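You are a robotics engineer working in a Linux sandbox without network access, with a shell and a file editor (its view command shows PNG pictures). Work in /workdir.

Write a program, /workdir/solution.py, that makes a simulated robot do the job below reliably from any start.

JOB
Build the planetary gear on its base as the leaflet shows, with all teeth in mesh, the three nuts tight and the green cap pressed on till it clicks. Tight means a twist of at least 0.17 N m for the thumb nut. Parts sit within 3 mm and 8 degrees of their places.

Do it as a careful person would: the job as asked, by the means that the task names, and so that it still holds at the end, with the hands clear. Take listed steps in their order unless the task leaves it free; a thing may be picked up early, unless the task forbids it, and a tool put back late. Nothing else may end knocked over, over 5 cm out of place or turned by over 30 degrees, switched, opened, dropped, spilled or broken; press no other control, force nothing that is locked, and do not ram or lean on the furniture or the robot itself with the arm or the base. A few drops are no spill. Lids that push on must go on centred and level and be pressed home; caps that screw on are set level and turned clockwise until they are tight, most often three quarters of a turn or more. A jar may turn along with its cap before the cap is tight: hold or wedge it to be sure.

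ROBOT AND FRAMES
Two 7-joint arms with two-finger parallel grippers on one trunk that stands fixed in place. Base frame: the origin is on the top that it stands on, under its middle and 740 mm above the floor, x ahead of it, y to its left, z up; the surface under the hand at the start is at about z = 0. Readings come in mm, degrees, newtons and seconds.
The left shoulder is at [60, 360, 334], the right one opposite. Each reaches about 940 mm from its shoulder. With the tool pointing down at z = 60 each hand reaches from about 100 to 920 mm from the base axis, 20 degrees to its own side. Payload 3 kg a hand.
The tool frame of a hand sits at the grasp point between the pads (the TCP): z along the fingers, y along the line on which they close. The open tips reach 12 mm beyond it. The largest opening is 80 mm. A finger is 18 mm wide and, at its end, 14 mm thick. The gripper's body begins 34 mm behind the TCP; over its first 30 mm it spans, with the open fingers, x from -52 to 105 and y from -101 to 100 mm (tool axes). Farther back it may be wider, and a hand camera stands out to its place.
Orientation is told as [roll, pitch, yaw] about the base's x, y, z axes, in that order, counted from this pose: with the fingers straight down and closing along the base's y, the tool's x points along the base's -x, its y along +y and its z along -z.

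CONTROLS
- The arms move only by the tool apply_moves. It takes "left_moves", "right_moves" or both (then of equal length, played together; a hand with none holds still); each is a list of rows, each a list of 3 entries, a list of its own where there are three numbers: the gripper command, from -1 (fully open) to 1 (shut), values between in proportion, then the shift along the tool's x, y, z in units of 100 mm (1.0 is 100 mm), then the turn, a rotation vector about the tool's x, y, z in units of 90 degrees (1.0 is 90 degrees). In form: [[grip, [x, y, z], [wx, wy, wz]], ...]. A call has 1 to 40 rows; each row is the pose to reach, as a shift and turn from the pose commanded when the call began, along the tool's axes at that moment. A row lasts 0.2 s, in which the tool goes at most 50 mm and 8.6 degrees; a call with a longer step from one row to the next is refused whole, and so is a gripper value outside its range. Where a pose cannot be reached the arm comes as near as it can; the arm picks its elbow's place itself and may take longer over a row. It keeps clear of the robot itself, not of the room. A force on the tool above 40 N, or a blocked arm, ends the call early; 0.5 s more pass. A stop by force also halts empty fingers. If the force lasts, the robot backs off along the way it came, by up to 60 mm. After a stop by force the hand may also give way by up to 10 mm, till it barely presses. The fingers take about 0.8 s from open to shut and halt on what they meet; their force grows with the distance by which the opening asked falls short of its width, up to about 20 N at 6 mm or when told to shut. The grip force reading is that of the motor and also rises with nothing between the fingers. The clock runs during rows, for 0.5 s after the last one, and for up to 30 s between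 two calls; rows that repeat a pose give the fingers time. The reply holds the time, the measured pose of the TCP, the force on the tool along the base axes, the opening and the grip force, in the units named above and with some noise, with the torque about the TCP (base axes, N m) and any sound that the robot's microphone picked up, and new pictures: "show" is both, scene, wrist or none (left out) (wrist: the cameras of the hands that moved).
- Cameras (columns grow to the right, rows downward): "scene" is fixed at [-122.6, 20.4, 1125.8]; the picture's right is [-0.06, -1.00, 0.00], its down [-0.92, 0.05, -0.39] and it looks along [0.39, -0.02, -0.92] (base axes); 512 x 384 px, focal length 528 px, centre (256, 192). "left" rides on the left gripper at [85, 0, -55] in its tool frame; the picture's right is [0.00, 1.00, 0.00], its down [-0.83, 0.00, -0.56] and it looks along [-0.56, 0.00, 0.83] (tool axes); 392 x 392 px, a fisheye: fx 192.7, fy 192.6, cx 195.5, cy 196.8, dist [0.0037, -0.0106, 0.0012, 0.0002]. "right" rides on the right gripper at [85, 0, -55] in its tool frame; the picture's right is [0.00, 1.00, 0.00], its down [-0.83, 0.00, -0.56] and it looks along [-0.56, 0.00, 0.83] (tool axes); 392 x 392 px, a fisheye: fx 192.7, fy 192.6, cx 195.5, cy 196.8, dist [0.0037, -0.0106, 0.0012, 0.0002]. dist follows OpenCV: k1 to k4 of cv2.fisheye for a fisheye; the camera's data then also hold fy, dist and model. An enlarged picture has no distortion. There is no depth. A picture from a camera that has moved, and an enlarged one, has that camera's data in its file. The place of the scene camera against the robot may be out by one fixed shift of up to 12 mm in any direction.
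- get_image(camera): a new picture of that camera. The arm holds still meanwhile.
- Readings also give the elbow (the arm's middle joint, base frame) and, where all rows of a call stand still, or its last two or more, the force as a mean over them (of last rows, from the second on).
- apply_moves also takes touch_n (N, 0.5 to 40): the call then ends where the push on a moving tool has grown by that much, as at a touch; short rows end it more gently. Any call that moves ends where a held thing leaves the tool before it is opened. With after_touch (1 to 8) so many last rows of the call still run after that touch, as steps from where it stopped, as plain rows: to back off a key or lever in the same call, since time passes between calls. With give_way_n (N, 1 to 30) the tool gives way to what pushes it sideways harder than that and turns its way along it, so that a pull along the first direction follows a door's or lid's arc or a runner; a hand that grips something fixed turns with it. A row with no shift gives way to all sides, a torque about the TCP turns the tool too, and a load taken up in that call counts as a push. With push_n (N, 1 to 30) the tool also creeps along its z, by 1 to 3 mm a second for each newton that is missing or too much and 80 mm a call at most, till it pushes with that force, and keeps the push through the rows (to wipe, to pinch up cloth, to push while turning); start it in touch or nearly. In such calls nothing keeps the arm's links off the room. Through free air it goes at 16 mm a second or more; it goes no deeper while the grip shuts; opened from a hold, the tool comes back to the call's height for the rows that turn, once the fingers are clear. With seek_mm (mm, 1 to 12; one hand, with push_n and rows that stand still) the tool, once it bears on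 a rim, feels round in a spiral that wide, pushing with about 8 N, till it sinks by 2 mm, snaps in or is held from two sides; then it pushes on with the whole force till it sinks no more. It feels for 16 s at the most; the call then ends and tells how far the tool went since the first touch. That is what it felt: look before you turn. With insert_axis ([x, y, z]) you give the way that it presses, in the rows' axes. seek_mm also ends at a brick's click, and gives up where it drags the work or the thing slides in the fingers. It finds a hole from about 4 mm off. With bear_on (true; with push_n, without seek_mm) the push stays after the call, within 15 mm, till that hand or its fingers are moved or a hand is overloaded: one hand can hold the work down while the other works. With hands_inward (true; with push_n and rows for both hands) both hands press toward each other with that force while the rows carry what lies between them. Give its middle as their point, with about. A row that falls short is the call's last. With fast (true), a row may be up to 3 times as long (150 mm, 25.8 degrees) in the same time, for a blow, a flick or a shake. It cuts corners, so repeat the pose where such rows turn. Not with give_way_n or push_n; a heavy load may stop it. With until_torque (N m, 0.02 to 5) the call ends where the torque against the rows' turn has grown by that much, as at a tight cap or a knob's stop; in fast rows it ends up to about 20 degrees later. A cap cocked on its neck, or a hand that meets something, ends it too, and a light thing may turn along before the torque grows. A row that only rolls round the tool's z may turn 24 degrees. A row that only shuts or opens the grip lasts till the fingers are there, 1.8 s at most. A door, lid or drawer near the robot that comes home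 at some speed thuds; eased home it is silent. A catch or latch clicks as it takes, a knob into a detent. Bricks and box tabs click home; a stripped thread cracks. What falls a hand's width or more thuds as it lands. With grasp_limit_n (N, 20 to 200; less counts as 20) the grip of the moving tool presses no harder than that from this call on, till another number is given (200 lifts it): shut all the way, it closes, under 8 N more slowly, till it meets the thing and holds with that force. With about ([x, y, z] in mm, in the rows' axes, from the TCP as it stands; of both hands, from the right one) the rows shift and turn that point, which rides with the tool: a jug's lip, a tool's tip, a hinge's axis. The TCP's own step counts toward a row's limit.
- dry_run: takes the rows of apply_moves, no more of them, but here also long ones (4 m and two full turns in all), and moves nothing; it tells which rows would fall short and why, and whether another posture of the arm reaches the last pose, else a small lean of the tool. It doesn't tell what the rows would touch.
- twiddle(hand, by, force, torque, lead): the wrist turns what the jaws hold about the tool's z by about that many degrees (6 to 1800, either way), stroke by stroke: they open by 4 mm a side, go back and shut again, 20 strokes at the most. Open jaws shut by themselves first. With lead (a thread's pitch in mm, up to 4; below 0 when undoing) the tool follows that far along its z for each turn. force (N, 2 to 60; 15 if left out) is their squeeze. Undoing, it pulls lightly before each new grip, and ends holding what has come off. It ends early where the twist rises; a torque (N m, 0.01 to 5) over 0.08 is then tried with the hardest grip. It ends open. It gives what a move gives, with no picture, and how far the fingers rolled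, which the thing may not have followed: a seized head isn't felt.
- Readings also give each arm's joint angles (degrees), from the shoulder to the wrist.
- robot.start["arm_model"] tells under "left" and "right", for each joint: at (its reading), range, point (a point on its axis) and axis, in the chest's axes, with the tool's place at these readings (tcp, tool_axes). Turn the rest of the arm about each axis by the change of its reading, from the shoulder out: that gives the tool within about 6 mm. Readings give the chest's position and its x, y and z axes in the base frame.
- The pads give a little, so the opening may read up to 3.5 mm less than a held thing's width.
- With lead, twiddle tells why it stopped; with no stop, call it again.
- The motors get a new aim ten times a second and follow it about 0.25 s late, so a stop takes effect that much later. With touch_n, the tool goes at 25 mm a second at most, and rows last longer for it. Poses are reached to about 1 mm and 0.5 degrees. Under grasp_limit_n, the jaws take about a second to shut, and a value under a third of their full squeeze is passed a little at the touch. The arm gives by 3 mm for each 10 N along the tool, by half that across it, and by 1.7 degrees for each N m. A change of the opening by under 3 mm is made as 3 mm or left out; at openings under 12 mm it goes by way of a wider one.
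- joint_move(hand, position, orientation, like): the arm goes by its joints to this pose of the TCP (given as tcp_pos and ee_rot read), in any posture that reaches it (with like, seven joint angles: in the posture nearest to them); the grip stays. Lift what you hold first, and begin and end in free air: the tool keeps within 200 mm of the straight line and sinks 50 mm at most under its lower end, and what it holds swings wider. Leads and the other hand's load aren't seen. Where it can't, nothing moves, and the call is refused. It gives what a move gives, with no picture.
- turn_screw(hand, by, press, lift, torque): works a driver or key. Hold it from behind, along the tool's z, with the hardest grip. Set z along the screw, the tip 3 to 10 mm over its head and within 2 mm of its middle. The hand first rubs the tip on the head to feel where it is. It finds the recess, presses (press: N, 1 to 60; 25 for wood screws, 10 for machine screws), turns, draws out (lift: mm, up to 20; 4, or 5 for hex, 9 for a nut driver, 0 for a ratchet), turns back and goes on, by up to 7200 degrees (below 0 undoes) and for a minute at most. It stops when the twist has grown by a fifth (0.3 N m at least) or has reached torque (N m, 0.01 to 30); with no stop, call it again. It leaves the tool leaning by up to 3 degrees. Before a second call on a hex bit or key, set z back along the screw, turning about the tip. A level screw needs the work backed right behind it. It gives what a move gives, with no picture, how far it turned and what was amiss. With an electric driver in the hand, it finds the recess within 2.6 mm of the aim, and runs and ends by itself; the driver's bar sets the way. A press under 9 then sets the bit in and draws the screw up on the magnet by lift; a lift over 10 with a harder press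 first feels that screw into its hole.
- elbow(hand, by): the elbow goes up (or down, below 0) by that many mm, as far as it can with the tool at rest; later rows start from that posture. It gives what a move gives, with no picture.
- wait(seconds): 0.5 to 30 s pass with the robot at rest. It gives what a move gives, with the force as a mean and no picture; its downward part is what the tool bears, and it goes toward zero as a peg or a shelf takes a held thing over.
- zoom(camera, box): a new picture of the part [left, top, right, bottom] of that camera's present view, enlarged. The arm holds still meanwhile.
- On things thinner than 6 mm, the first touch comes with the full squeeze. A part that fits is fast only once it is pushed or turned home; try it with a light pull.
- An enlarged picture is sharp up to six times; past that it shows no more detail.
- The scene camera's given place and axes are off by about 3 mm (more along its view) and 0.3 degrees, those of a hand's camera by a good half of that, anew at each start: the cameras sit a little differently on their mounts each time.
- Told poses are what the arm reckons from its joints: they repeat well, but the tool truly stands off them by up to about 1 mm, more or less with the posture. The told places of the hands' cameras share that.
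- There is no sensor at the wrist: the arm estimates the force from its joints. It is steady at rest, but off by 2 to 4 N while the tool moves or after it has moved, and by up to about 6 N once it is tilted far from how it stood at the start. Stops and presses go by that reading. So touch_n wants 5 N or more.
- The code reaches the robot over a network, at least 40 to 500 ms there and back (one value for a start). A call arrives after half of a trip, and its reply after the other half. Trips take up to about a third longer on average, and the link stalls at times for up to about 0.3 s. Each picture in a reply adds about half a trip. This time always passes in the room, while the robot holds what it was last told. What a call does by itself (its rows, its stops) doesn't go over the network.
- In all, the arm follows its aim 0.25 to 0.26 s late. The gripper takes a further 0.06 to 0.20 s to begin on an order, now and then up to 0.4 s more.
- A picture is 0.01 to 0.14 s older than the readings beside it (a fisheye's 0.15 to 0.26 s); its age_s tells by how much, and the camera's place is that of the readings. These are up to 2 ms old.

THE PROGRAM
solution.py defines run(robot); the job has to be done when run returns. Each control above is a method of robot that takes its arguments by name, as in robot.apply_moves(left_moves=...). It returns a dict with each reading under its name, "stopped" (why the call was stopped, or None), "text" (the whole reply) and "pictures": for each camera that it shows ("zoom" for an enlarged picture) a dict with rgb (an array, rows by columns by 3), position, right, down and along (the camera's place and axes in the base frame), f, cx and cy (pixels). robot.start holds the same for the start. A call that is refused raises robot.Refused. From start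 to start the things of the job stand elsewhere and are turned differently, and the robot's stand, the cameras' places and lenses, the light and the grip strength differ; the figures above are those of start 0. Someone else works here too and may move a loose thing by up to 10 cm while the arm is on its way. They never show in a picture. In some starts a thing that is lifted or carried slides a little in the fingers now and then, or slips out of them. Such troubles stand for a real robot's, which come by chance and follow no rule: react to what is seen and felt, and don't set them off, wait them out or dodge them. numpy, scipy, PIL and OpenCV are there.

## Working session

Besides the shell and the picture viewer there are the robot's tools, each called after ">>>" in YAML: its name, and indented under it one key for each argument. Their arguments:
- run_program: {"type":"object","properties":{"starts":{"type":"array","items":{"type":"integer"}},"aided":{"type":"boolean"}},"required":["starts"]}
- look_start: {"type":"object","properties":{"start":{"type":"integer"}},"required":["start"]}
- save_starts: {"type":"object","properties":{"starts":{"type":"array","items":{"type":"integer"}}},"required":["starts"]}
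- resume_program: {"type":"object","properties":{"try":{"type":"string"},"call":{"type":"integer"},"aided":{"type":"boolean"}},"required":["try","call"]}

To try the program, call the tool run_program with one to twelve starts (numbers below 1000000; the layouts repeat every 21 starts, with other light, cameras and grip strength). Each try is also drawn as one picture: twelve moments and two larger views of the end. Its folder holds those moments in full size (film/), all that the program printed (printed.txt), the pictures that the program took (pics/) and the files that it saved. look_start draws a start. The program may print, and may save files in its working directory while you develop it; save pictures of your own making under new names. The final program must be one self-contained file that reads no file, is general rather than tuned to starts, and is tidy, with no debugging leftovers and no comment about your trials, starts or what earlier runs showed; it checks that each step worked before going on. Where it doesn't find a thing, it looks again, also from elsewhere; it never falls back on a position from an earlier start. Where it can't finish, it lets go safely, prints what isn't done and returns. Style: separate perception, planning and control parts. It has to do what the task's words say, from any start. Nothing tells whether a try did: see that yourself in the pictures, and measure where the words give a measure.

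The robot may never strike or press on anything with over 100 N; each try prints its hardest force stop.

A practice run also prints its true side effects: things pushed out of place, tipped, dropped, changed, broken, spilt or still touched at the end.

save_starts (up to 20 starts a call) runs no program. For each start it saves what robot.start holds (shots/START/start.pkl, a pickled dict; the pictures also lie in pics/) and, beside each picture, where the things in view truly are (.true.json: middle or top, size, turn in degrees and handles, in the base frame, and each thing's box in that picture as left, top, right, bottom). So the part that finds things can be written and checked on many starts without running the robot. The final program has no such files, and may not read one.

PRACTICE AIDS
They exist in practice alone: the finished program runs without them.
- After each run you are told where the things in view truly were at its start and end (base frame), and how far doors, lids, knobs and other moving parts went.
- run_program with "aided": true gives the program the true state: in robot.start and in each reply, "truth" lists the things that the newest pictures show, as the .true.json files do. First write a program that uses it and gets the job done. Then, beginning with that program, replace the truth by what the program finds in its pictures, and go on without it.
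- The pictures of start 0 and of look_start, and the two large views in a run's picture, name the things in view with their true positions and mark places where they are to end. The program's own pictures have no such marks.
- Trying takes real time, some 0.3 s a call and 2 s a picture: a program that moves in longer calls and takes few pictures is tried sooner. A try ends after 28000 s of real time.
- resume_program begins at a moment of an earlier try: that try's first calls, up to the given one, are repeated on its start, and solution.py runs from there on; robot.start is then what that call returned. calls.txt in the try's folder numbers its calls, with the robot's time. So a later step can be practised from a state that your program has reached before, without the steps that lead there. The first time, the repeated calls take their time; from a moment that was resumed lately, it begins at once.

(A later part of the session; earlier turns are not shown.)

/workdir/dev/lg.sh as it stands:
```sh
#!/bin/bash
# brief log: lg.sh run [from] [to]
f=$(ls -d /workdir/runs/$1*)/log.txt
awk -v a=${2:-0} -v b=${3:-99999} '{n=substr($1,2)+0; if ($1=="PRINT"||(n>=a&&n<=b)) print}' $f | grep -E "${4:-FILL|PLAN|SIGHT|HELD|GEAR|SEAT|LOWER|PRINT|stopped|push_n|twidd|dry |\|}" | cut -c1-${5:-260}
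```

```bash
cd /workdir; cat dev/p4_plan.py
```

```text
# =============================================================================
# Planning: the gear
# =============================================================================

class Slot:
    """A part's place in the gear, in the base's frame.
    entry: height above its seat at which the part first meets others; on: the slot that centres it;
    meshes: (slot, ratio) pairs that tell how far it must turn when those are turned."""

    def __init__(self, name, kind, height, entry, yaw=0.0, offset=(0, 0, 0), on=None, meshes=()):
        self.name, self.kind, self.entry, self.on, self.meshes = name, kind, entry, on, meshes
        self.pose = Pose.upright(offset, yaw).raised(height)


def leaflet_steps():
    """The leaflet's steps; each is a list of slots that may be filled in any order."""
    steps, sun = [[Slot("bush", "bush", PLATE_TOP, 14.0)]], None
    for stage, level in ((1, PLATE_TOP), (2, PLATE_TOP + STAGE_HEIGHT)):
        carrier = Slot(f"carrier {stage}", "carrier", level + 9, 5.0, 60, on=sun, meshes=[(sun, 1)] if sun else [])
        ring = Slot(f"ring {stage}", "ring", level, POST_TOP - level)
        planets = [Slot(f"planet {stage}{letter}", "planet", level + 14.5, 16.5, angle + 15, polar(PIN_CIRCLE, angle),
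                        carrier, [(carrier, -2)]) for letter, angle in zip("abc", (60, 180, 300))]
        sun = Slot(f"sun {stage}", "sun", level + 14, 10.0, on=carrier,
                   meshes=[(carrier, 2)] + [(planet, -1 / 3) for planet in planets])
        steps += [[carrier], [ring], planets, [sun]]
    bridge = Slot("bridge", "bridge", 62.0, POST_TOP - 62.0)
    nuts = [Slot(f"nut {letter}", "nut", 77.0, POST_TOP - 77.0, offset=polar(POST_CIRCLE, angle))
            for letter, angle in zip("abc", (0, 120, 240))]
    wheel = Slot("wheel", "wheel", 71.0, 6.0, 30, on=sun, meshes=[(sun, 1)])
    return steps + [[bridge], nuts, [wheel], [Slot("cap", "cap", 91.0, 8.0, on=wheel)]]


class Table:
    """What is known of the things on the table."""

    BACKLASH = {"planet": 2.0, "sun": 2.0}

    def __init__(self, shoulders):
        self.columns = [Body(COLUMN, Pose.upright(p * [1, 1, 0])) for p in [*shoulders, np.zeros(3)]]
        self.base = self.leaflet = None
        self.loose, self.built = [], {}

    def things(self, but=None):
        """All that the hands must keep off."""
        known = [self.base, self.leaflet, *self.loose, *self.built.values()]
        return [body for body in known if body is not None and body is not but]

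    def wanted(self):
        """How many parts of each kind are not built in yet."""
        return {kind: count - sum(slot.kind == kind for slot in self.built) for kind, count in COUNT.items()}

    def turn_of(self, slot):
        """How far the slot's part is turned from where the leaflet has it."""
        return wrap(self.built[slot].pose.yaw - self.base.pose.yaw - slot.pose.yaw, PERIOD.get(slot.kind, 1e-9))

    def goal(self, slot):
        """Where the slot's part must go, given how the parts that it sits on and meshes with really lie."""
        pose = self.base.pose @ slot.pose
        position = pose.p
        if slot.on:
            support = self.built[slot.on].pose.p
            position = support + about_z(self.turn_of(slot.on)) @ (position - (self.base.pose @ slot.on.pose).p)
        turn = sum(ratio * self.turn_of(other) for other, ratio in slot.meshes)
        backlash = self.BACKLASH.get(slot.kind, 0.0)
        return Pose.upright(position, pose.yaw + turn - np.clip(turn, -backlash, backlash))

    def level(self, stand=None):
        """Sets the gear upright, at stand if given, with its parts at their known heights."""
        fitted = self.base.pose
        self.base.pose = stand or Pose.upright([*fitted.apply([0, 0, 40])[:2], fitted.p[2]], fitted.yaw)
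        for slot, part in self.built.items():
            local = fitted.inverse() @ part.pose
            part.pose = self.base.pose @ Pose.upright([*local.p[:2], slot.pose.p[2]], local.yaw)


# =============================================================================
# Planning: grips and routes
# =============================================================================

ROUND_GRIPS = {    # width, height of the finger tips above the part's foot
    "bush": (28.0, 2.2), "planet": (18.0, 12.3), "sun": (24.0, 12.0), "nut": (24.5, 5.0), "wheel": (51.8, 17.5),
    "cap": (21.6, 9.5)}
GRIP_ROOM, RELEASE_ROOM = 15.0, 7.0    # how much wider than a part the fingers open


class Grip:
    """The tool's pose in a part's frame, and the width of what the fingers hold."""

    def __init__(self, place, yaw, width, tips, lean=0.0, by_corner=False):
        turn = about_z(yaw) @ rotation([0, lean, 0]) @ DOWN
        tip = turn @ [-9.0 * by_corner, 0, TIP]
        self.pose, self.width, self.lean = Pose(turn, place + tips * UPRIGHT - tip), width, lean

    def opening(self, room):
        return min(80.0, self.width + room)


def building_grips(kind):
    """Grips by which a part can be put into the gear."""
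    if kind == "carrier":    # across two of its pins
        return [Grip(polar(PIN_CIRCLE / 2, a), a + flip, 70.4, 11.0) for a in (60, 180, 300) for flip in (0, 180)]
    if kind == "ring":       # by its wall, between the lugs
        return [Grip(polar(59.2, a), a + flip, 13.5, 15.0 - lean / 6, lean)
                for a in range(5, 360, 10) if 20 < a % 120 < 100 for flip in (90, 270) for lean in (0, 10, 20, 30)]
    if kind == "bridge":     # across an arm, near the middle
        return [Grip(polar(34.0, a), a + flip, 16.1, 9.0) for a in (0, 120, 240) for flip in (0, 180)]
    if kind == "sun":        # by two flats of its hexagon
        return [Grip(np.zeros(3), a, 15.0, 20.8) for a in range(30, 360, 60)]
    return [Grip(np.zeros(3), a, *ROUND_GRIPS[kind]) for a in range(0, 360, 10)]


def leaning_grips(kind):
    """Grips for a part that lies too near the arm's foot, or the gear, for an upright hand."""
    if kind not in ROUND_GRIPS:
        return []
    return [Grip(np.zeros(3), yaw, *ROUND_GRIPS[kind], lean, by_corner=True)
            for lean in (12, 20, 28, 36, 44, 51, 57) for yaw in range(0, 360, 10)]


def surface_of(bodies):
    return np.vstack([body.surface for body in bodies] + [np.zeros((0, 3))])


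def load_box(part, tool):
    local = tool.inverse().apply(part.surface)
    return np.r_[local[:, 0].min(), local[:, 0].max(), local[:, 1].min(), local[:, 1].max(), local[:, 2].max() + 12]


def lowest(tool, boxes):
    return tool.apply(np.vstack([boxes[:, [i, j, 4]] for i in (0, 1) for j in (2, 3)]))[:, 2].min()


def clearance(tool, boxes, points, upward=1.0):
    """Least gap from the hand's boxes to the points and the table; gaps along the tool count upward times."""
    local = (points - tool.p) @ tool.R
    x, y, z = local[(np.abs(local[:, :2]).max(1, initial=0) < 190) & (local[:, 2] < boxes[:, 4].max() + 30)].T[..., None]
    gaps = np.max([boxes[:, 0] - x, x - boxes[:, 1], boxes[:, 2] - y, y - boxes[:, 3], upward * (z - boxes[:, 4])], 0)
    return float(gaps.min(initial=upward * lowest(tool, boxes)))


class Reach:
    """Where an arm works well, in polar terms around its shoulder."""

    def __init__(self, shoulder):
        self.shoulder, self.sign = shoulder * [1, 1, 0], np.sign(shoulder[1])

    def split(self, tool):
        """Distance and bearing from the shoulder, height, the wrist's turn, and the tool's lean (3 numbers)."""
        offset, upright = tool.p - self.shoulder, Pose(tool.R @ DOWN, tool.p)
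        wrist = wrap(upright.yaw - bearing(offset) + 45 * self.sign) - 45 * self.sign
        lean = Rotation.from_matrix(about_z(-upright.yaw) @ upright.R).as_rotvec(degrees=True)
        return np.r_[norm(offset[:2]), bearing(offset), offset[2], wrist, lean]

    def join(self, terms):
        distance, heading, height, wrist = terms[:4]
        return Pose(about_z(heading + wrist) @ rotation(terms[4:]) @ DOWN,
                    self.shoulder + polar(distance, heading) + height * UPRIGHT)

    def strain(self, tool):
        """How awkward the pose is for the arm; infinite where it is out of reach."""
        distance, heading, _, wrist = self.split(tool)[:4]
        outward, sideways, up = about_z(-heading) @ -tool.R[:, 2]
        inward, aside = math.degrees(math.atan2(outward, up)), math.degrees(math.asin(sideways))
        spare = inward - np.interp(distance, [110, 140, 180, 230, 275, 330, 500], [56, 48, 30, 15, 0, -18, -45])
        stretch = distance + 250 * outward
        off_trunk = np.interp(distance, [520, 680], [78, 68]) + self.sign * heading
        roll = -self.sign * wrist
        if spare < 0 or stretch > 740 or off_trunk < 0 or abs(aside) > 30 or not -100 < roll < 185:
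            return math.inf
        return (max(0.0, 18 - spare) / 5 + max(0.0, stretch - 520) / 50 + max(0.0, 15 - off_trunk) / 5
                + ((roll - 15) / 110) ** 2 + math.hypot(inward, 1.5 * aside) / 8)

    def between(self, start, goal, step, turn):
        """Terms of poses from start to goal, round the shoulder, about step (mm) and turn (degrees) apart."""
        first, last = self.split(start), self.split(goal)
        count = max(start.apart(goal)[0] / step, max(abs(last - first)[3], start.apart(goal)[1]) / turn)
        return np.linspace(first, last, 2 + int(count))

    def route(self, start, goal, boxes, points):
        """Legs from start to goal: up, round the shoulder as low as is safe, and down."""
        terms, heights = self.between(start, goal, 20, 8), []
        for row in terms:
            tool = self.join(row)
            tool = tool.raised(max(0.0, 30 - lowest(tool, boxes)))
            while clearance(tool, boxes, points) < 14 and tool.p[2] < 330:
                tool = tool.raised(4.0)
            heights.append(tool.p[2])
        heights = np.max([np.pad(heights, 1, "edge")[k:k + len(heights)] for k in range(3)], axis=0)
        terms[:, 2] = np.minimum(np.maximum.accumulate(heights), np.maximum.accumulate(heights[::-1])[::-1])
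        across = [self.join(row) for row in terms]
        return [[across[0]], across[1:], [goal]]


class Plan:
    """Take part with grip, by the arm on side, and put it at goal: into slot, or else down on the table."""

    def __init__(self, cost, side, part, grip, goal, slot=None):
        self.cost, self.side, self.part, self.grip, self.goal, self.slot = cost, side, part, grip, goal, slot
        self.grasp, self.release = part.pose @ grip.pose, goal @ grip.pose


class Planner:
    """Finds ways to fill slots, the easiest first."""

    def __init__(self, table, reaches):
        self.table, self.reaches = table, reaches

    def effort(self, side, tool, opening, points, least):
        """Cost of having the hand there: the arm's strain, and more the tighter the room is."""
        strain = self.reaches[side].strain(tool)
        if strain == math.inf:
            return strain
        room = clearance(tool, hand_boxes(opening), points, upward=4.0)
        return strain + 25 / min(room, 20) if room >= least else math.inf

    def obstacles(self, around, but=None):
        points = surface_of(self.table.things(but) + self.table.columns)
        return points[np.linalg.norm(points[:, :2] - around[:2], axis=1) < 280]

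    def pickups(self, side, part, grips, instead=None):
        points = self.obstacles(part.pose.p, but=instead or part)
        costs = [self.effort(side, part.pose @ grip.pose, grip.opening(GRIP_ROOM), points, 3.0) for grip in grips]
        return [(cost, grip) for cost, grip in zip(costs, grips) if cost < math.inf]

    def seatings(self, side, slots, grips):
        """For each grip, the (cost, goal, slot) at which the hand can let go of the part."""
        points = self.obstacles(self.table.base.pose.p)
        known, found = {}, {grip: [] for grip in grips}
        for slot in slots:
            goal = self.table.goal(slot)
            for turn, grip in itertools.product(range(0, 360, PERIOD.get(slot.kind, 10)), grips):
                turned = goal.turned(turn)
                tool = turned @ grip.pose
                key = (slot, *np.round(np.r_[tool.p, 50 * tool.R[:, 0]], 1))
                if key not in known:
                    known[key] = self.effort(side, tool, grip.opening(RELEASE_ROOM), points, 3.0)
                if known[key] < math.inf:
                    found[grip].append((known[key], turned, slot))
        return found

    def direct(self, slots, parts, sides):
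        """Plans that take one of the parts straight to one of the slots."""
        grips, plans = building_grips(slots[0].kind), []
        for side in sides:
            seatings = self.seatings(side, slots, grips)
            for part in parts:
                for cost, grip in self.pickups(side, part, grips):
                    options = [(more + abs(wrap(goal.yaw - part.pose.yaw)) / 200, goal, slot)
                               for more, goal, slot in seatings[grip]]
                    for more, goal, slot in sorted(options, key=lambda option: option[0])[:3]:
                        plans.append(Plan(cost + more, side, part, grip, goal, slot))
        return sorted(plans, key=lambda plan: plan.cost)

    def free_spots(self, part):
        """Places on the table with room for the part and the fingers around it."""
        middle = self.table.base.pose.p[1]
        spots = np.array(list(itertools.product(np.arange(200, 580, 20.0), middle + np.arange(-520, 521, 20.0), [0.0])))
        points = surface_of(self.table.things(but=part) + self.table.columns)[::5, :2]
        room = part.shape.radius + 28
        return [spot for spot in spots if np.linalg.norm(points - spot[:2], axis=1).min() > room]

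    def relays(self, slots, parts, sides):
        """Plans that set a part down where an arm can take it to one of the slots."""
        grips, plans = building_grips(slots[0].kind), []
        usable = {side: [grip for grip, seats in self.seatings(side, slots, grips).items() if seats]
                  for side in self.reaches}
        for part, side in itertools.product(parts, sides):
            shoulder = self.reaches[side].shoulder
            pickups = self.pickups(side, part, grips + leaning_grips(part.kind))
            pickups = sorted(pickups, key=lambda pickup: pickup[0])[:12]
            spots = [spot for spot in self.free_spots(part) if pickups and 310 < norm(spot - shoulder) < 640
                     and any(usable[taker] and 320 < norm(spot - reach.shoulder) < 620
                             for taker, reach in self.reaches.items())]
            enough = len(plans) + 20
            for spot in sorted(spots, key=lambda spot: norm(spot - part.pose.p))[:60]:
                swing = bearing(spot - shoulder) - bearing(part.pose.p - shoulder)
                moved = Part(part.kind, Pose.upright(spot, part.pose.yaw + swing))
                onward = [cost for taker in self.reaches for cost, _ in self.pickups(taker, moved, usable[taker], part)]
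                if onward:
                    down = {grip: cost for cost, grip in self.pickups(side, moved, [g for _, g in pickups], part)}
                    plans += [Plan(cost + (down[grip] + min(onward)) / 3, side, part, grip, moved.pose)
                              for cost, grip in pickups if grip in down]
                if len(plans) >= enough:
                    break
        return sorted(plans, key=lambda plan: plan.cost)
```

```bash
cd /workdir; dev/lg.sh 014_start9 490 553 "." 5000 | grep -v "^\[.*TEXT" | grep -v PRINT | cut -c1-330 | head -90
```

```text
[490 1070]   twidd r 0 {'hand': 'right', 'by': 1800, 'lead': 1.0, 'torque': 0.28} [258.6, 25.9, 100.0] [0.5, 0.0, -9.7] F [-1.4, -0.1, 0.1] T [-0.1, -0.12, 0.09] o 37.7 q7 112.9  fingers rolled: 600.0 | strokes: 8
[491 1131]   twidd r 0 {'hand': 'right', 'by': 1800, 'lead': 1.0, 'torque': 0.28} [258.3, 26.0, 99.9] [-0.3, -0.5, -15.5] F [-0.6, -1.4, -0.2] T [-0.01, -0.06, 0.09] o 38.0 q7 118.7  fingers rolled: 700.0 | strokes: 6
[492 1195]   twidd r 0 {'hand': 'right', 'by': 1800, 'lead': 1.0, 'torque': 0.28} [258.1, 26.0, 99.7] [0.2, -0.1, -8.6] F [-1.0, -1.0, -0.7] T [-0.09, -0.05, 0.09] o 37.7 q7 112.1  fingers rolled: 539.0 | strokes: 8
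[493 1255]   twidd r 0 {'hand': 'right', 'by': 1800, 'lead': 1.0, 'torque': 0.28} [257.9, 26.4, 98.5] [0.0, 0.3, 115.2] F [0.1, -0.8, -1.0] T [-0.01, 0.06, 0.15] o 37.7 q7 -7.8  fingers rolled: 657.0 | strokes: 6
[494 1305]   twidd r 0 {'hand': 'right', 'by': 1800, 'lead': 1.0, 'torque': 0.28} [257.8, 26.1, 98.5] [-0.4, 0.0, 102.8] F [-0.8, -1.3, 0.0] T [0.02, -0.11, 0.0] o 36.9 q7 6.8 the twist at the wrist rose to the torque asked for fingers rolled: 361.0 | strokes: 7
[495 1306]   apply r 1  [257.8, 26.1, 98.5] [-0.4, 0.0, 102.8] F [-0.9, -1.3, 0.0] T [0.04, -0.12, 0.0] o 32.0 q7 6.8  
[496 1307]   apply r 4  [257.7, 25.7, 126.1] [-0.4, 0.0, 102.7] F [-1.1, -1.3, -0.1] T [0.01, -0.01, 0.01] o 32.0 q7 4.5  
[497 1310]   apply r 9  [277.0, 97.9, 148.9] [-0.1, -0.1, 102.5] F [-1.2, -1.1, 0.1] T [-0.14, -0.2, 0.08] o 32.0 q7 10.0  right hand out of reach, approached as far as the arm can: row 7 (row 7: joint 1 at its end (1 is at the shoulder); short by 23.0 mm and 0.0 degrees)
[498 1312]   apply r 7  [277.1, 97.8, 199.9] [-0.1, 0.0, 102.5] F [0.0, -1.6, 0.1] T [-0.08, 0.07, 0.04] o 79.8 q7 9.1  
[499 1316]   apply r 20  [428.8, -300.4, 331.1] [-0.1, 20.0, -0.2] F [-1.1, -2.9, -0.5] T [0.12, 0.02, -0.07] o 79.8 q7 58.7  
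[500 1318]   apply l 1  [343.7, 642.2, 299.7] [-0.1, -0.1, 44.8] F [0.8, -1.9, -0.6] T [0.35, 0.05, 0.05] o 80.1 q7 -11.5  
[501 1321]   apply l 15  [429.8, 299.3, 330.0] [0.0, 19.9, -0.2] F [1.0, -1.7, -1.1] T [0.21, 0.01, -0.18] o 80.1 q7 -9.9  
[502 1321]   get_image {'camera': 'left'}
[503 1321]   get_image {'camera': 'right'}
[503 1321] SURVEY base [293.88  89.18   2.88] yaw 0.3 tilt 0.0 leaflet [520.  90.   4.] [('wheel', [323.0, 350.0], 10), ('cap', [484.0, 578.0], 0), ('nut', [377.0, 528.0], 0)]
[503 1321] === FILL ['nut b']
[504 1332]   apply r 15  [342.0, -642.6, 301.1] [-0.1, -0.3, -45.1] F [-0.5, -0.1, 0.1] T [-0.19, -0.07, -0.02] o 79.8 q7 50.8  
[506 1332] PLAN nut b left cost 6.4 lean 0.0 [376.81 527.84  17.  ] [358.  28.  17. -48.] -> [256.51 153.04  96.88] [285. -46.  97.  17.]
[508 1335]   apply l 14  [457.5, 498.1, 82.0] [0.1, -0.2, -20.2] F [0.6, 1.3, 0.6] T [-0.04, -0.16, -0.05] o 40.0 q7 -22.3  
[509 1335]   zoom {'camera': 'left', 'box': [150, 41, 242, 119]}
[509 1335] SIGHT nut support 0.96 [376.43 527.97   0.  ] yaw 0.0 tilt 0.0 moved [-0.37  0.13  0.  ]
[511 1335] PLAN nut b left cost 6.4 lean 0.0 [376.43 527.97  17.  ] [358.  28.  17. -48.] -> [256.51 153.04  96.88] [285. -46.  97.  17.]
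[512 1338]   apply l 9  [377.4, 528.2, 48.0] [0.1, -0.2, -20.2] F [0.1, 0.4, 1.0] T [-0.06, -0.17, -0.15] o 40.0 q7 -21.0  
[513 1339]   apply l 2  [377.1, 528.0, 38.3] [0.1, -0.2, -20.2] F [0.4, 0.3, -0.1] T [0.05, -0.02, -0.06] o 40.0 q7 -17.5  
[514 1341]   apply l 5 {'touch_n': 8.0} [377.3, 527.7, 16.8] [0.1, -0.2, -20.2] F [1.5, 1.0, -1.1] T [-0.01, 0.0, -0.19] o 40.0 q7 -10.9  
[515 1342]   apply l 2  [377.2, 527.7, 16.7] [0.1, -0.2, -20.3] F [1.5, 1.0, -1.3] T [-0.01, 0.01, -0.16] o 23.7 q7 -10.9  
[516 1347]   apply l 19  [258.9, 152.5, 127.2] [0.1, -0.4, -30.0] F [1.0, -0.8, -1.6] T [0.13, 0.04, -0.03] o 23.7 q7 -18.5  
[517 1348]   apply l 1  [259.0, 152.6, 122.3] [0.1, -0.4, -30.0] F [0.3, -1.7, -1.5] T [0.24, -0.07, -0.03] o 23.7 q7 -18.6  
[518 1348]   zoom {'camera': 'left', 'box': [142, 176, 247, 282]}
[518 1348]    HELD nut 0.95  shift [ 0.95  0.07 -0.66] turn [-0.03 -0.18  0.  ]
[518 1348] GEAR cpu 0.6 base 0.82 [294.1   89.02   2.74] yaw -0.28 tilt 0.46 moved [-1.12 -0.15  0.74]
[518 1348]        bush 0.82 (0.9,0.8) -0.0 | carrier 1 0.57 (-0.3,-0.5) -2.8 | ring 1 0.90 (0.4,0.3) -0.1 | p1b 0.55 (1.2,-0.6) 6.2 | sun 1 0.73 (1.7,-0.9) -5.8 | ring 2 0.81 (0.9,0.7) -0.1 | p2b 0.85 (1.4,3.1) 7.9 | sun 2 0.38 (0.8,1.1) -20.0 | bridge 0.95 (0.9,0.6) 0.0
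[518 1348] SEAT [258.93 152.63  95.78] [  0.07  -0.02 -29.96]
[519 1350]   apply l 2  [258.9, 152.6, 113.0] [0.1, -0.3, -30.0] F [0.0, -2.3, -0.5] T [0.39, -0.18, 0.01] o 23.7 q7 -18.6  
[520 1351]   apply l 3  [258.9, 152.5, 108.4] [0.3, 0.2, -30.0] F [0.2, -2.0, -0.8] T [0.31, -0.08, 0.08] o 23.7 q7 -18.1  
[521 1353]   apply l 6 {'touch_n': 5.0} [258.9, 152.6, 102.8] [0.2, 0.2, -29.9] F [0.2, -1.5, -0.5] T [0.31, 0.04, 0.14] o 23.7 q7 -17.8 stopped in row 6 (left hand): the force on the tool changed by as much 
[521 1353] LOWER short 7.02 off [-0.03 -0.03  7.02]
[522 1416]   twidd l 0 {'hand': 'left', 'by': 1800, 'lead': 1.0, 'torque': 0.28} [258.0, 153.7, 101.2] [0.0, -0.7, 132.9] F [0.1, 0.4, -2.2] T [0.25, 0.13, 0.03] o 37.2 q7 -205.6  fingers rolled: 399.0 | strokes: 9
[523 1482]   twidd l 0 {'hand': 'left', 'by': 1800, 'lead': 1.0, 'torque': 0.28} [259.3, 151.7, 99.3] [0.1, -1.8, 120.8] F [0.1, 0.4, -1.7] T [0.14, -0.03, -0.12] o 38.2 q7 -209.3  fingers rolled: 223.0 | strokes: 8
[524 1550]   twidd l 0 {'hand': 'left', 'by': 1800, 'lead': 1.0, 'torque': 0.28} [258.6, 153.3, 97.9] [-0.1, -2.6, 120.7] F [0.0, -0.6, -0.3] T [0.02, -0.12, -0.04] o 38.0 q7 -206.2  fingers rolled: 385.0 | strokes: 8
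[525 1606]   twidd l 0 {'hand': 'left', 'by': 1800, 'lead': 1.0, 'torque': 0.28} [258.8, 153.6, 97.5] [0.0, -3.1, 110.9] F [0.6, -0.6, 0.2] T [0.19, -0.05, -0.07] o 23.9 q7 -200.5 the arm has no room for the strokes fingers rolled: 166.0 | strokes: 7
[526 1607]   apply l 1  [258.8, 153.6, 97.4] [0.0, -3.1, 110.9] F [0.5, -0.5, 0.1] T [0.19, -0.03, -0.11] o 31.7 q7 -200.5  
[527 1609]   apply l 4  [259.5, 151.6, 126.0] [-0.1, -3.1, 110.9] F [1.3, 0.4, 0.1] T [0.06, 0.16, 0.01] o 31.7 q7 -186.0  
[528 1614]   apply l 22  [265.7, 54.1, 152.7] [-0.1, -0.2, -129.1] F [2.9, -1.0, -1.0] T [0.29, 0.16, -0.02] o 31.7 q7 -71.9  
[529 1614]   zoom {'camera': 'left', 'box': [112, 36, 277, 202]}
[529 1614] GEAR cpu 0.8 base 0.65 [295.42  89.15   2.71] yaw -0.01 tilt 0.09 moved [ 0.2  -0.03  0.71]
[529 1614]        ring 1 0.42 (0.2,0.2) -0.3 | p1a 0.57 (1.2,-0.6) 1.8 | p1c 0.74 (0.2,-0.8) 1.2 | carrier 2 0.67 (0.7,-1.0) -5.0 | ring 2 0.61 (0.9,0.6) -0.2 | p2c 0.63 (-1.7,-1.1) 8.2 | p2a 0.78 (3.4,-1.2) 8.3 | p2b 0.62 (0.8,3.3) 7.9 | sun 2 0.66 (0.5,0.2) -17.7 | bridge 0.69 (0.9,0.7) -0.2 | nut a 0.79 (0.9,0.1) -0.0 | nut b
[529 1614] === FILL ['wheel']
[531 1614] PLAN relay wheel left cost 6.3 lean 20 [319.01 350.46  31.85] [259.  -2.  32.   2.] -> [375.65 349.2   31.85] [316.  -2.  32.   2.]
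[532 1621]   apply l 23  [336.0, 350.5, 78.5] [0.0, 19.8, 0.0] F [1.0, -0.8, -1.2] T [0.08, 0.02, -0.12] o 66.8 q7 1.0  
[533 1621]   zoom {'camera': 'left', 'box': [144, 158, 248, 263]}
[533 1621] SIGHT wheel support 0.82 [323.49 350.09   0.  ] yaw 14.5 tilt 0.0 moved [ 0.12 -0.37  0.  ]
[535 1621] PLAN relay wheel left cost 6.3 lean 20 [319.15 350.51  31.85] [259.  -2.  32.  -3.] -> [375.67 349.61  31.85] [316.  -2.  32.  -3.]
[536 1624]   apply l 7  [334.7, 348.6, 75.7] [0.0, 19.8, -5.6] F [0.4, -1.3, -0.6] T [0.19, 0.0, -0.26] o 66.8 q7 -1.4  
[537 1625]   apply l 2  [331.2, 348.6, 65.7] [0.0, 19.8, -5.6] F [0.6, -1.4, -0.1] T [0.23, -0.04, -0.11] o 66.8 q7 -2.4  
[538 1627]   apply l 8 {'touch_n': 8.0} [319.6, 350.4, 32.1] [0.0, 19.8, -5.5] F [1.0, -1.5, -0.2] T [0.36, 0.1, 0.0] o 66.8 q7 -8.5  
[539 1629]   apply l 2  [319.6, 350.4, 32.1] [0.0, 19.8, -5.5] F [1.1, -1.4, 0.1] T [0.37, 0.09, 0.01] o 50.2 q7 -8.4  
[540 1632]   apply l 12  [376.4, 349.8, 46.3] [0.0, 19.8, -5.5] F [1.9, 0.4, -1.6] T [0.08, 0.11, 0.06] o 50.2 q7 -8.2  
[541 1633]   apply l 5 {'touch_n': 6.0} [376.1, 349.3, 32.0] [-0.1, 19.8, -5.5] F [0.4, 0.5, 2.4] T [0.02, 0.17, -0.08] o 50.2 q7 -10.0  
[542 1635]   apply l 1  [375.9, 349.5, 30.9] [-0.1, 19.8, -5.5] F [1.8, 0.0, -1.6] T [0.08, 0.18, -0.1] o 59.3 q7 -10.1  
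[543 1636]   apply l 5  [390.9, 348.1, 73.2] [-0.1, 19.8, -5.5] F [1.3, 0.6, -1.0] T [-0.06, 0.08, 0.02] o 59.3 q7 -5.6  
[543 1636] === FILL ['wheel']
[545 1636] PLAN wheel left cost 3.5 lean 0.0 [380.   349.21  29.5 ] [320.  -2.  30. -23.] -> [295.89  89.41 103.21] [359. -49. 103.  21.]
[547 1640]   apply l 10  [456.8, 313.1, 94.5] [0.2, 0.0, -25.5] F [1.7, -0.4, 0.2] T [0.06, 0.19, -0.2] o 67.1 q7 -22.3  
[548 1640]   zoom {'camera': 'left', 'box': [129, 26, 260, 144]}
[548 1640] SIGHT wheel support 0.79 [379.94 349.37   0.  ] yaw 14.2 tilt 0.0 moved [-0.06  0.16  0.  ]
[550 1640] PLAN wheel left cost 3.5 lean 0.0 [379.94 349.37  29.5 ] [320.  -2.  29. -24.] -> [295.89  89.41 103.21] [359. -49. 103.  21.]
[551 1642]   apply l 8  [380.2, 349.7, 75.5] [-0.1, 0.1, -25.9] F [0.4, -0.5, -0.4] T [0.12, -0.07, -0.12] o 67.1 q7 -26.3  
[552 1644]   apply l 2  [380.1, 349.4, 65.6] [-0.2, 0.1, -25.9] F [1.1, -0.2, 0.5] T [0.08, 0.01, 0.06] o 67.1 q7 -31.6  
[553 1646]   apply l 8 {'touch_n': 8.0} [380.1, 349.1, 29.7] [-0.2, 0.1, -25.9] F [0.9, -1.6, 0.2] T [0.37, 0.03, 0.09] o 67.1 q7 -43.1  
```

```bash
cd /workdir; grep -n -i -E "twiddle" runs/014_start9/calls.txt | head -40 | cut -c1-300; grep -c . runs/014_start9/printed.txt; grep -v "^left_\|^right_" runs/014_start9/printed.txt | head -40; cat dev/dbg.py
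```

```text
454:454 720.1 s twiddle
456:456 770.2 s twiddle
458:458 820.4 s twiddle
460:460 877.4 s twiddle
462:462 929.6 s twiddle
464:464 966.6 s twiddle
490:490 1070.2 s twiddle
491:491 1130.8 s twiddle
492:492 1195.0 s twiddle
493:493 1255.2 s twiddle
494:494 1304.8 s twiddle
522:522 1415.5 s twiddle
523:523 1482.1 s twiddle
524:524 1549.5 s twiddle
525:525 1606.2 s twiddle
46
[330 495] the planet is not where it was
[497 1310] the right arm was stopped: fell short
[597 1712] time: 1712.2
left joints allow a turn about the tool's z of: [210.0, -110.0]
chest position: [-0.0, -0.1, 334.0]
chest axes: [[1.0, 0.0, 0.0003], [0.0, 1.0, 0.0001], [-0.0003, -0.0001, 1.0]]
[598 1714] the left arm was stopped: fell short
[622 1819] no cap is within reach
[646 1935] no cap is within reach
[670 2052] no cap is within reach
[670 2052] Traceback (most recent call last):
  File "solution.py", line 1698, in run
    else: job.build(); job.withdraw()
          ~~~~~~~~~^^
  File "solution.py", line 1534, in build
    self.fill(slots)
    ~~~~~~~~~^^^^^^^
  File "solution.py", line 1608, in <lambda>
    setattr(cls, name, lambda *a, **k: g(f, *a, **k))
                                       ~^^^^^^^^^^^^
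  File "solution.py", line 1671, in _
    f(self, slots)
    ~^^^^^^^^^^^^^
  File "solution.py", line 1498, in fill
    plan = self.fetch(slots)
  File "solution.py", line 1380, in fetch
    raise Trouble(f"no {kind} is within reach")
<run_path>.Trouble: no cap is within reach



# ---- development wrapper ----
import pickle as _pk, traceback as _tb, time as _time
np.set_printoptions(precision=2, suppress=True, linewidth=170)
_LOG = open('log.txt', 'w', buffering=1)
_S = {'n': 0, 't': 0.0, 'k': 0, 'job': None}
def _log(*a): print(f"[{_S['n']} {_S['t']:.0f}]", *a, file=_LOG)
_print = print
def print(*a, **k):
    if 'file' in k: return _print(*a, **k)
    _print(f"[{_S['n']} {_S['t']:.0f}]", *a); _print('PRINT', *a, file=_LOG)
class _Proxy:
    def __init__(s, r): s._r = r; s.start = r.start; s.Refused = r.Refused
    def __getattr__(s, name):
        f = getattr(s._r, name)
        def call(**kw):
            _S['n'] += 1
            r = f(**kw)
            if r.get('time'): _S['t'] = r['time']
            side = kw.get('hand') or ('left' if 'left_moves' in kw else 'right' if 'right_moves' in kw else None)
            o = {k: v for k, v in kw.items() if not k.endswith('_moves')}
            if name == 'dry_run':
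                if 'fall short' in r['text']: _log('  dry', side, r['text'][:260].replace('\n', ' '))
            elif side:
                extra = [l for l in r['text'].split('\n') if not l.startswith(('left_', 'right_', 'time', 'chest', 'left joints', 'right joints', 'stopped'))]
                _log(' ', name[:5], side[0], len(kw.get(side + '_moves', [])), o or '', r[side + '_tcp_pos'], r[side + '_ee_rot'], 'F', r[side + '_ft_force'], 'T', r[side + '_torque'], 'o', r[side + '_opening'], 'q7', r[side + '_joint angles'][6], (r['stopped'] or '')[:170 if name != 'apply_moves' or 'push_n' in kw else 70], ' | '.join(extra)[:400])
            else: _log(' ', name, o)
            return r
        return call
def _P(p): return (p.R.copy(), p.p.copy())
def _pose_text(p): return f"{p.p} yaw {p.yaw:.1f} tilt {p.tilt:.1f}"
def _kind(b): return getattr(b, 'kind', None)
def _shot(name, view, before, bodies, others):
    _S['k'] += 1
    tag = f"L{_S['n']:04d}_{name}"
    pic = dict(rgb=view.rgb, f=view.focal[0], fy=view.focal[1], cx=view.centre[0] + .5, cy=view.centre[1] + .5, dist=view.distortion, model='fisheye' if view.distortion is not None else None)
    _pk.dump(dict(pic=pic, pose=_P(view.pose), before=before, after=[(b.kind, _P(b.pose)) for b in bodies], fingers=_S.get('fingers')), open(tag + '.pkl', 'wb'))
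    k = 2
    im = cv2.resize((255 * (view.rgb / 255.) ** .75).astype(np.uint8), None, fx=k, fy=k, interpolation=cv2.INTER_CUBIC)
    for i, b in enumerate(bodies):
        for x, y in view.project(b.pose.apply(visible_edges(view, b, list(bodies) + list(others))[0])):
            cv2.circle(im, (int(((x + .5) * k - .5) * 8), int(((y + .5) * k - .5) * 8)), 7, ((0, 255, 0), (255, 0, 255), (0, 255, 255))[i % 3], -1, cv2.LINE_AA, 3)
    cv2.putText(im, tag, (5, 22), 0, .7, (255, 255, 255), 2)
    cv2.imwrite(tag + '.jpg', im[..., ::-1], [cv2.IMWRITE_JPEG_QUALITY, 88])
def _wrap(cls, name):
    def deco(g):
        f = getattr(cls, name)
        setattr(cls, name, lambda *a, **k: g(f, *a, **k))
    return deco
@_wrap(Camera, 'look')
def _(f, self, *a, **k):
    view = f(self, *a, **k); _S['view'] = view; arm = _S['job'].arms[self.side]
    _S['fingers'] = (_P(arm.tool), arm.opening)
    return view
@_wrap(Job, 'overhead')
def _(f, self, arm):
    r = f(self, arm); _shot('survey', _S['view'], [], [], []); return r
@_wrap(Job, 'survey')
def _(f, self):
    f(self); t = self.table
    _log('SURVEY base', _pose_text(t.base.pose), 'leaflet', t.leaflet and t.leaflet.pose.p, [(p.kind, p.pose.p[:2].round().tolist(), round(p.pose.yaw)) for p in t.loose])
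_ll = locate_loose
def locate_loose(view, part, others, *a, **k):
    before = [(b.kind, _P(b.pose)) for b in [part] + [o for o in others if _kind(o)]]; old = part.pose
    r = _ll(view, part, others, *a, **k)
    _log('SIGHT', part.kind, f'support {r:.2f}', _pose_text(part.pose), 'moved', part.pose.p - old.p)
    _shot('sight_' + part.kind, view, before, [part], others); return r
_lh = locate_held
def locate_held(view, part, tool, others):
    old = tool.inverse() @ part.pose; _S['heldbefore'] = (part.kind, _P(part.pose))
    r = _lh(view, part, tool, others); d = tool.inverse() @ part.pose
    _log('   HELD', part.kind, f'{r[0]:.2f}', 'SLID' if r[1] else '', 'shift', d.p - old.p, 'turn', Rotation.from_matrix(d.R @ old.R.T).as_rotvec(degrees=True))
    _S['heldpart'] = part
    return r
_lg = locate_gear
def locate_gear(view, base, built, others, *a, **k):
    t = _S['job'].table; bodies = [base] + list(built); old = {b: b.pose for b in bodies}; t0 = _time.process_time()
    support = _lg(view, base, built, others, *a, **k); part = _S.pop('heldpart', None)
    _log('GEAR', f'cpu {_time.process_time() - t0:.1f} base {support[base]:.2f}', base.pose.p, f'yaw {base.pose.yaw:.2f} tilt {base.pose.tilt:.2f}', 'moved', base.pose.p - old[base].p)
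    text = []
    for slot, p in t.built.items():
        if support[p] > 0:
            loc = (base.pose.inverse() @ p.pose).p - slot.pose.p
            text.append(f"{slot.name.replace('planet ', 'p')} {support[p]:.2f} ({loc[0]:.1f},{loc[1]:.1f}) {t.turn_of(slot):.1f}")
    if text: _log('      ', ' | '.join(text))
    before = [(b.kind, _P(old[b])) for b in bodies] + ([_S['heldbefore']] if part else [])
    _shot(('held_' + part.kind) if part else 'check', view, before, bodies + ([part] if part else []), others)
    return support
@_wrap(Job, 'choose')
def _(f, self, *a, **k):
    p = f(self, *a, **k)
    if p:
        R = self.arms[p.side].reach
        _log('PLAN', p.slot.name if p.slot else 'relay ' + p.part.kind, p.side, f'cost {p.cost:.1f} lean {p.grip.lean}', p.grasp.p, R.split(p.grasp)[:4].round(), '->', p.release.p, R.split(p.release)[:4].round())
    else: _log('PLAN none')
    return p
@_wrap(Job, 'lower')
def _(f, self, arm, seat, *a, **k):
    _log('SEAT', seat.p, Rotation.from_matrix(seat.R @ DOWN).as_euler('xyz', degrees=True))
    r = f(self, arm, seat, *a, **k); _log('LOWER short', np.round(r, 2), 'off', arm.tool.p - seat.p); return r
def _dump(job):
    t = job.table
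    held = job.held and (job.held[0].side, t.loose.index(job.held[1]), (_P(job.held[2].pose), job.held[2].width, job.held[2].lean), _P(job.held[3]))
    _pk.dump(dict(n=_S['n'], arms={s: dict(aim=_P(a.aim), tool=_P(a.tool), grip=a.grip, opening=a.opening, mount=_P(a.camera.mount), sample=dict(a.camera.sample), shoulder=a.reach.shoulder) for s, a in job.arms.items()},
                  base=_P(t.base.pose), leaflet=t.leaflet and _P(t.leaflet.pose), loose=[(p.kind, _P(p.pose)) for p in t.loose], built={s.name: _P(p.pose) for s, p in t.built.items()}, parked=job.parked, stands={'a': _P(job.stand)}, held=held),
             open(f"S{_S['n']:04d}.pkl", 'wb'))
@_wrap(Job, 'fill')
def _(f, self, slots):
    _dump(self); _log('=== FILL', [s.name for s in slots])
    if STOP_AT and slots[0].name.startswith(STOP_AT): raise SystemExit
    f(self, slots)
def _restore(robot, path):
    d = _pk.load(open(path, 'rb')); job = Job.__new__(Job); job.arms = {}; _S['n'] = d['n']
    for s, a in d['arms'].items():
        arm = job.arms[s] = Arm.__new__(Arm); cam = arm.camera = Camera.__new__(Camera)
        arm.robot = cam.robot = robot; arm.side = cam.side = s
        arm.aim, arm.tool, arm.grip, arm.opening, arm.reach = Pose(*a['aim']), Pose(*a['tool']), a['grip'], a['opening'], Reach(a['shoulder'])
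        cam.mount, cam.sample = Pose(*a['mount']), a['sample']
    _A = Arm; globals()['Arm'] = lambda r, s: job.arms[s]
    job.__init__(robot); globals()['Arm'] = _A
    t = job.table; t.base = Part('base', Pose(*d['base'])); t.leaflet = Body(LEAFLET, Pose(*d['leaflet']))
    t.loose = [Part(k, Pose(*p)) for k, p in d['loose']]
    names = {s.name: s for step in job.steps for s in step}
    t.built = {names[n]: Part(names[n].kind, Pose(*p)) for n, p in d['built'].items()}
    job.parked, job.stand = d['parked'], Pose(*list(d['stands'].values())[0]); job.stand.p[2] = 2.0
    return job
@_wrap(Job, '__init__')
def _(f, self, robot):
    _S['job'] = self; f(self, robot)
    _log('MOUNT', {s: a.camera.mount.p for s, a in self.arms.items()})
_run = run
def run(robot):
    robot = _Proxy(robot)
    try:
        if RESUME:
            job = _restore(robot, RESUME)
            if 'experiment' in globals(): experiment(job, robot)
            else: job.build(); job.withdraw()
        else: _run(robot)
    except SystemExit: print('stopped for practice')
    except Exception: print(_tb.format_exc())
```

```bash
cd /workdir; for r in runs/01[0-4]*; do echo $r $(tail -1 $r/calls.txt) $(ls $r/pics | grep -c png) $(stat -c %y $r/calls.txt | cut -c12-19); done; ls runs/014_start9 | grep -v "^[LS]0"; dev/lg.sh 012_start0 0 40 "." 250 | head -60
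```

```text
runs/010_start0 28 28.7 s apply_moves 13 00:00:00
runs/011_start0 256 36.6 s dry_run 3 00:00:00
runs/012_start0 21 49.8 s apply_moves 6 00:00:00
runs/012_start1 128 208.1 s apply_moves 22 00:00:00
runs/012_start9 231 352.4 s apply_moves 34 00:00:00
runs/013_start9 330 495.4 s zoom 13 00:00:00
runs/014_start9 670 2052.4 s get_image 62 00:00:00
calls.txt
film
film.png
log.txt
pics
printed.txt
solution.py
[0 0] MOUNT {'left': array([ 85.52,  -2.11, -54.3 ]), 'right': array([ 86.36,   0.92, -57.65])}
[1 2]   apply r 7  [543.2, -133.2, 330.1] [0.0, 0.0, 0.0] F [0.8, -2.3, -1.4] T [0.13, 0.09, -0.16] o 80.0 q7 25.0  
[2 4]   apply r 8  [429.8, -300.2, 329.7] [-0.1, 20.0, 0.0] F [0.6, -0.6, -0.6] T [-0.14, 0.08, -0.2] o 80.0 q7 8.2  
[3 6]   apply l 4  [525.8, 323.0, 330.1] [0.0, -0.1, 0.0] F [-0.9, -0.8, -0.8] T [0.03, -0.16, 0.03] o 80.0 q7 3.6  
[4 8]   apply l 6  [430.4, 300.2, 330.4] [0.0, 20.0, -0.1] F [-0.7, -1.3, 1.1] T [0.02, -0.06, 0.13] o 80.0 q7 5.5  
[5 8]   get_image {'camera': 'left'}
[6 8]   get_image {'camera': 'right'}
[6 8] SURVEY base [295.    -7.27   2.  ] yaw 0.0 tilt 0.0 leaflet [524.  -5.   4.] [('ring', [217.0, -144.0], 20), ('ring', [160.0, 72.0], 15), ('bridge', [429.0, -344.0], 0), ('wheel', [467.0, 371.0], 0), ('planet', [199.0, 263.0], 0), ('planet', [2
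[6 8] === FILL ['bush']
[7 26]   apply r 15  [342.8, -642.9, 299.8] [-0.2, -0.1, -44.7] F [-0.1, -1.5, 0.2] T [-0.07, -0.11, -0.1] o 80.0 q7 11.7  
[9 26] PLAN bush left cost 6.3 lean 0.0 [520.65 245.59  14.2 ] [475. -14.  14. -76.] -> [295.    -7.27  28.2 ] [436. -57.  28. -63.]
[10 30]   apply l 18  [520.3, 245.7, 64.6] [0.1, 0.0, -90.1] F [-0.5, -1.0, 1.3] T [0.06, -0.04, 0.23] o 43.0 q7 -70.4  
[11 30]   zoom {'camera': 'left', 'box': [161, 167, 236, 242]}
[11 30] SIGHT bush support 0.95 [520.31 245.74   0.  ] yaw -0.0 tilt 0.0 moved [-0.34  0.15  0.  ]
[13 30] PLAN bush left cost 6.3 lean 0.0 [520.31 245.74  14.2 ] [474. -14.  14. -76.] -> [295.    -7.27  28.2 ] [436. -57.  28. -63.]
[14 33]   apply l 7  [520.5, 245.7, 41.5] [0.1, 0.0, -90.1] F [-0.5, -0.9, 1.6] T [0.08, -0.03, 0.05] o 43.0 q7 -69.3  
[15 34]   apply l 2  [520.5, 245.8, 31.2] [0.1, 0.0, -90.1] F [-1.0, -0.2, 1.5] T [-0.01, -0.01, 0.21] o 43.0 q7 -68.8  
[16 35]   apply l 4 {'touch_n': 8.0} [521.0, 245.8, 14.5] [0.1, 0.0, -90.1] F [0.5, -1.7, 2.1] T [0.21, 0.12, 0.08] o 43.0 q7 -68.2  
[17 37]   apply l 2  [520.5, 245.8, 14.6] [0.1, 0.0, -90.1] F [0.1, -1.2, 1.6] T [0.19, 0.12, 0.15] o 26.7 q7 -68.1  
[18 41]   apply l 19  [284.6, -29.7, 152.3] [0.1, 0.5, -130.8] F [-0.1, -1.3, 2.0] T [0.22, 0.06, 0.11] o 0.0 q7 -67.7 stopped in row 17 (left hand): the held thing left the tool; the comma heard: thud
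PRINT the left arm was stopped: stopped in row 17 (left hand): the held thing left the tool; the commanded pose is now the measured one
PRINT Stopped because the left arm was stopped: stopped in row 17 (left hand): the held thing left the tool; the commanded pose is now the measured one. Not done: bush, carrier 1, ring 1, planet 1a, planet 1b, planet 1c, sun 1, carrier 2, ring 2, pla
[19 43]   apply l 7  [284.4, -29.4, 200.2] [0.1, 0.5, -130.8] F [-1.7, -0.6, 1.0] T [0.07, -0.34, -0.12] o 0.0 q7 -73.7  
[20 48]   apply l 24  [406.8, 571.3, 290.3] [0.1, 0.0, 22.2] F [0.3, -1.6, 1.8] T [0.24, 0.09, 0.14] o 0.0 q7 -8.5  
[21 50]   apply l 5  [342.3, 643.2, 300.5] [-0.2, 0.0, 45.0] F [0.4, -0.1, 0.5] T [-0.02, 0.12, 0.05] o 0.0 q7 2.2  
```

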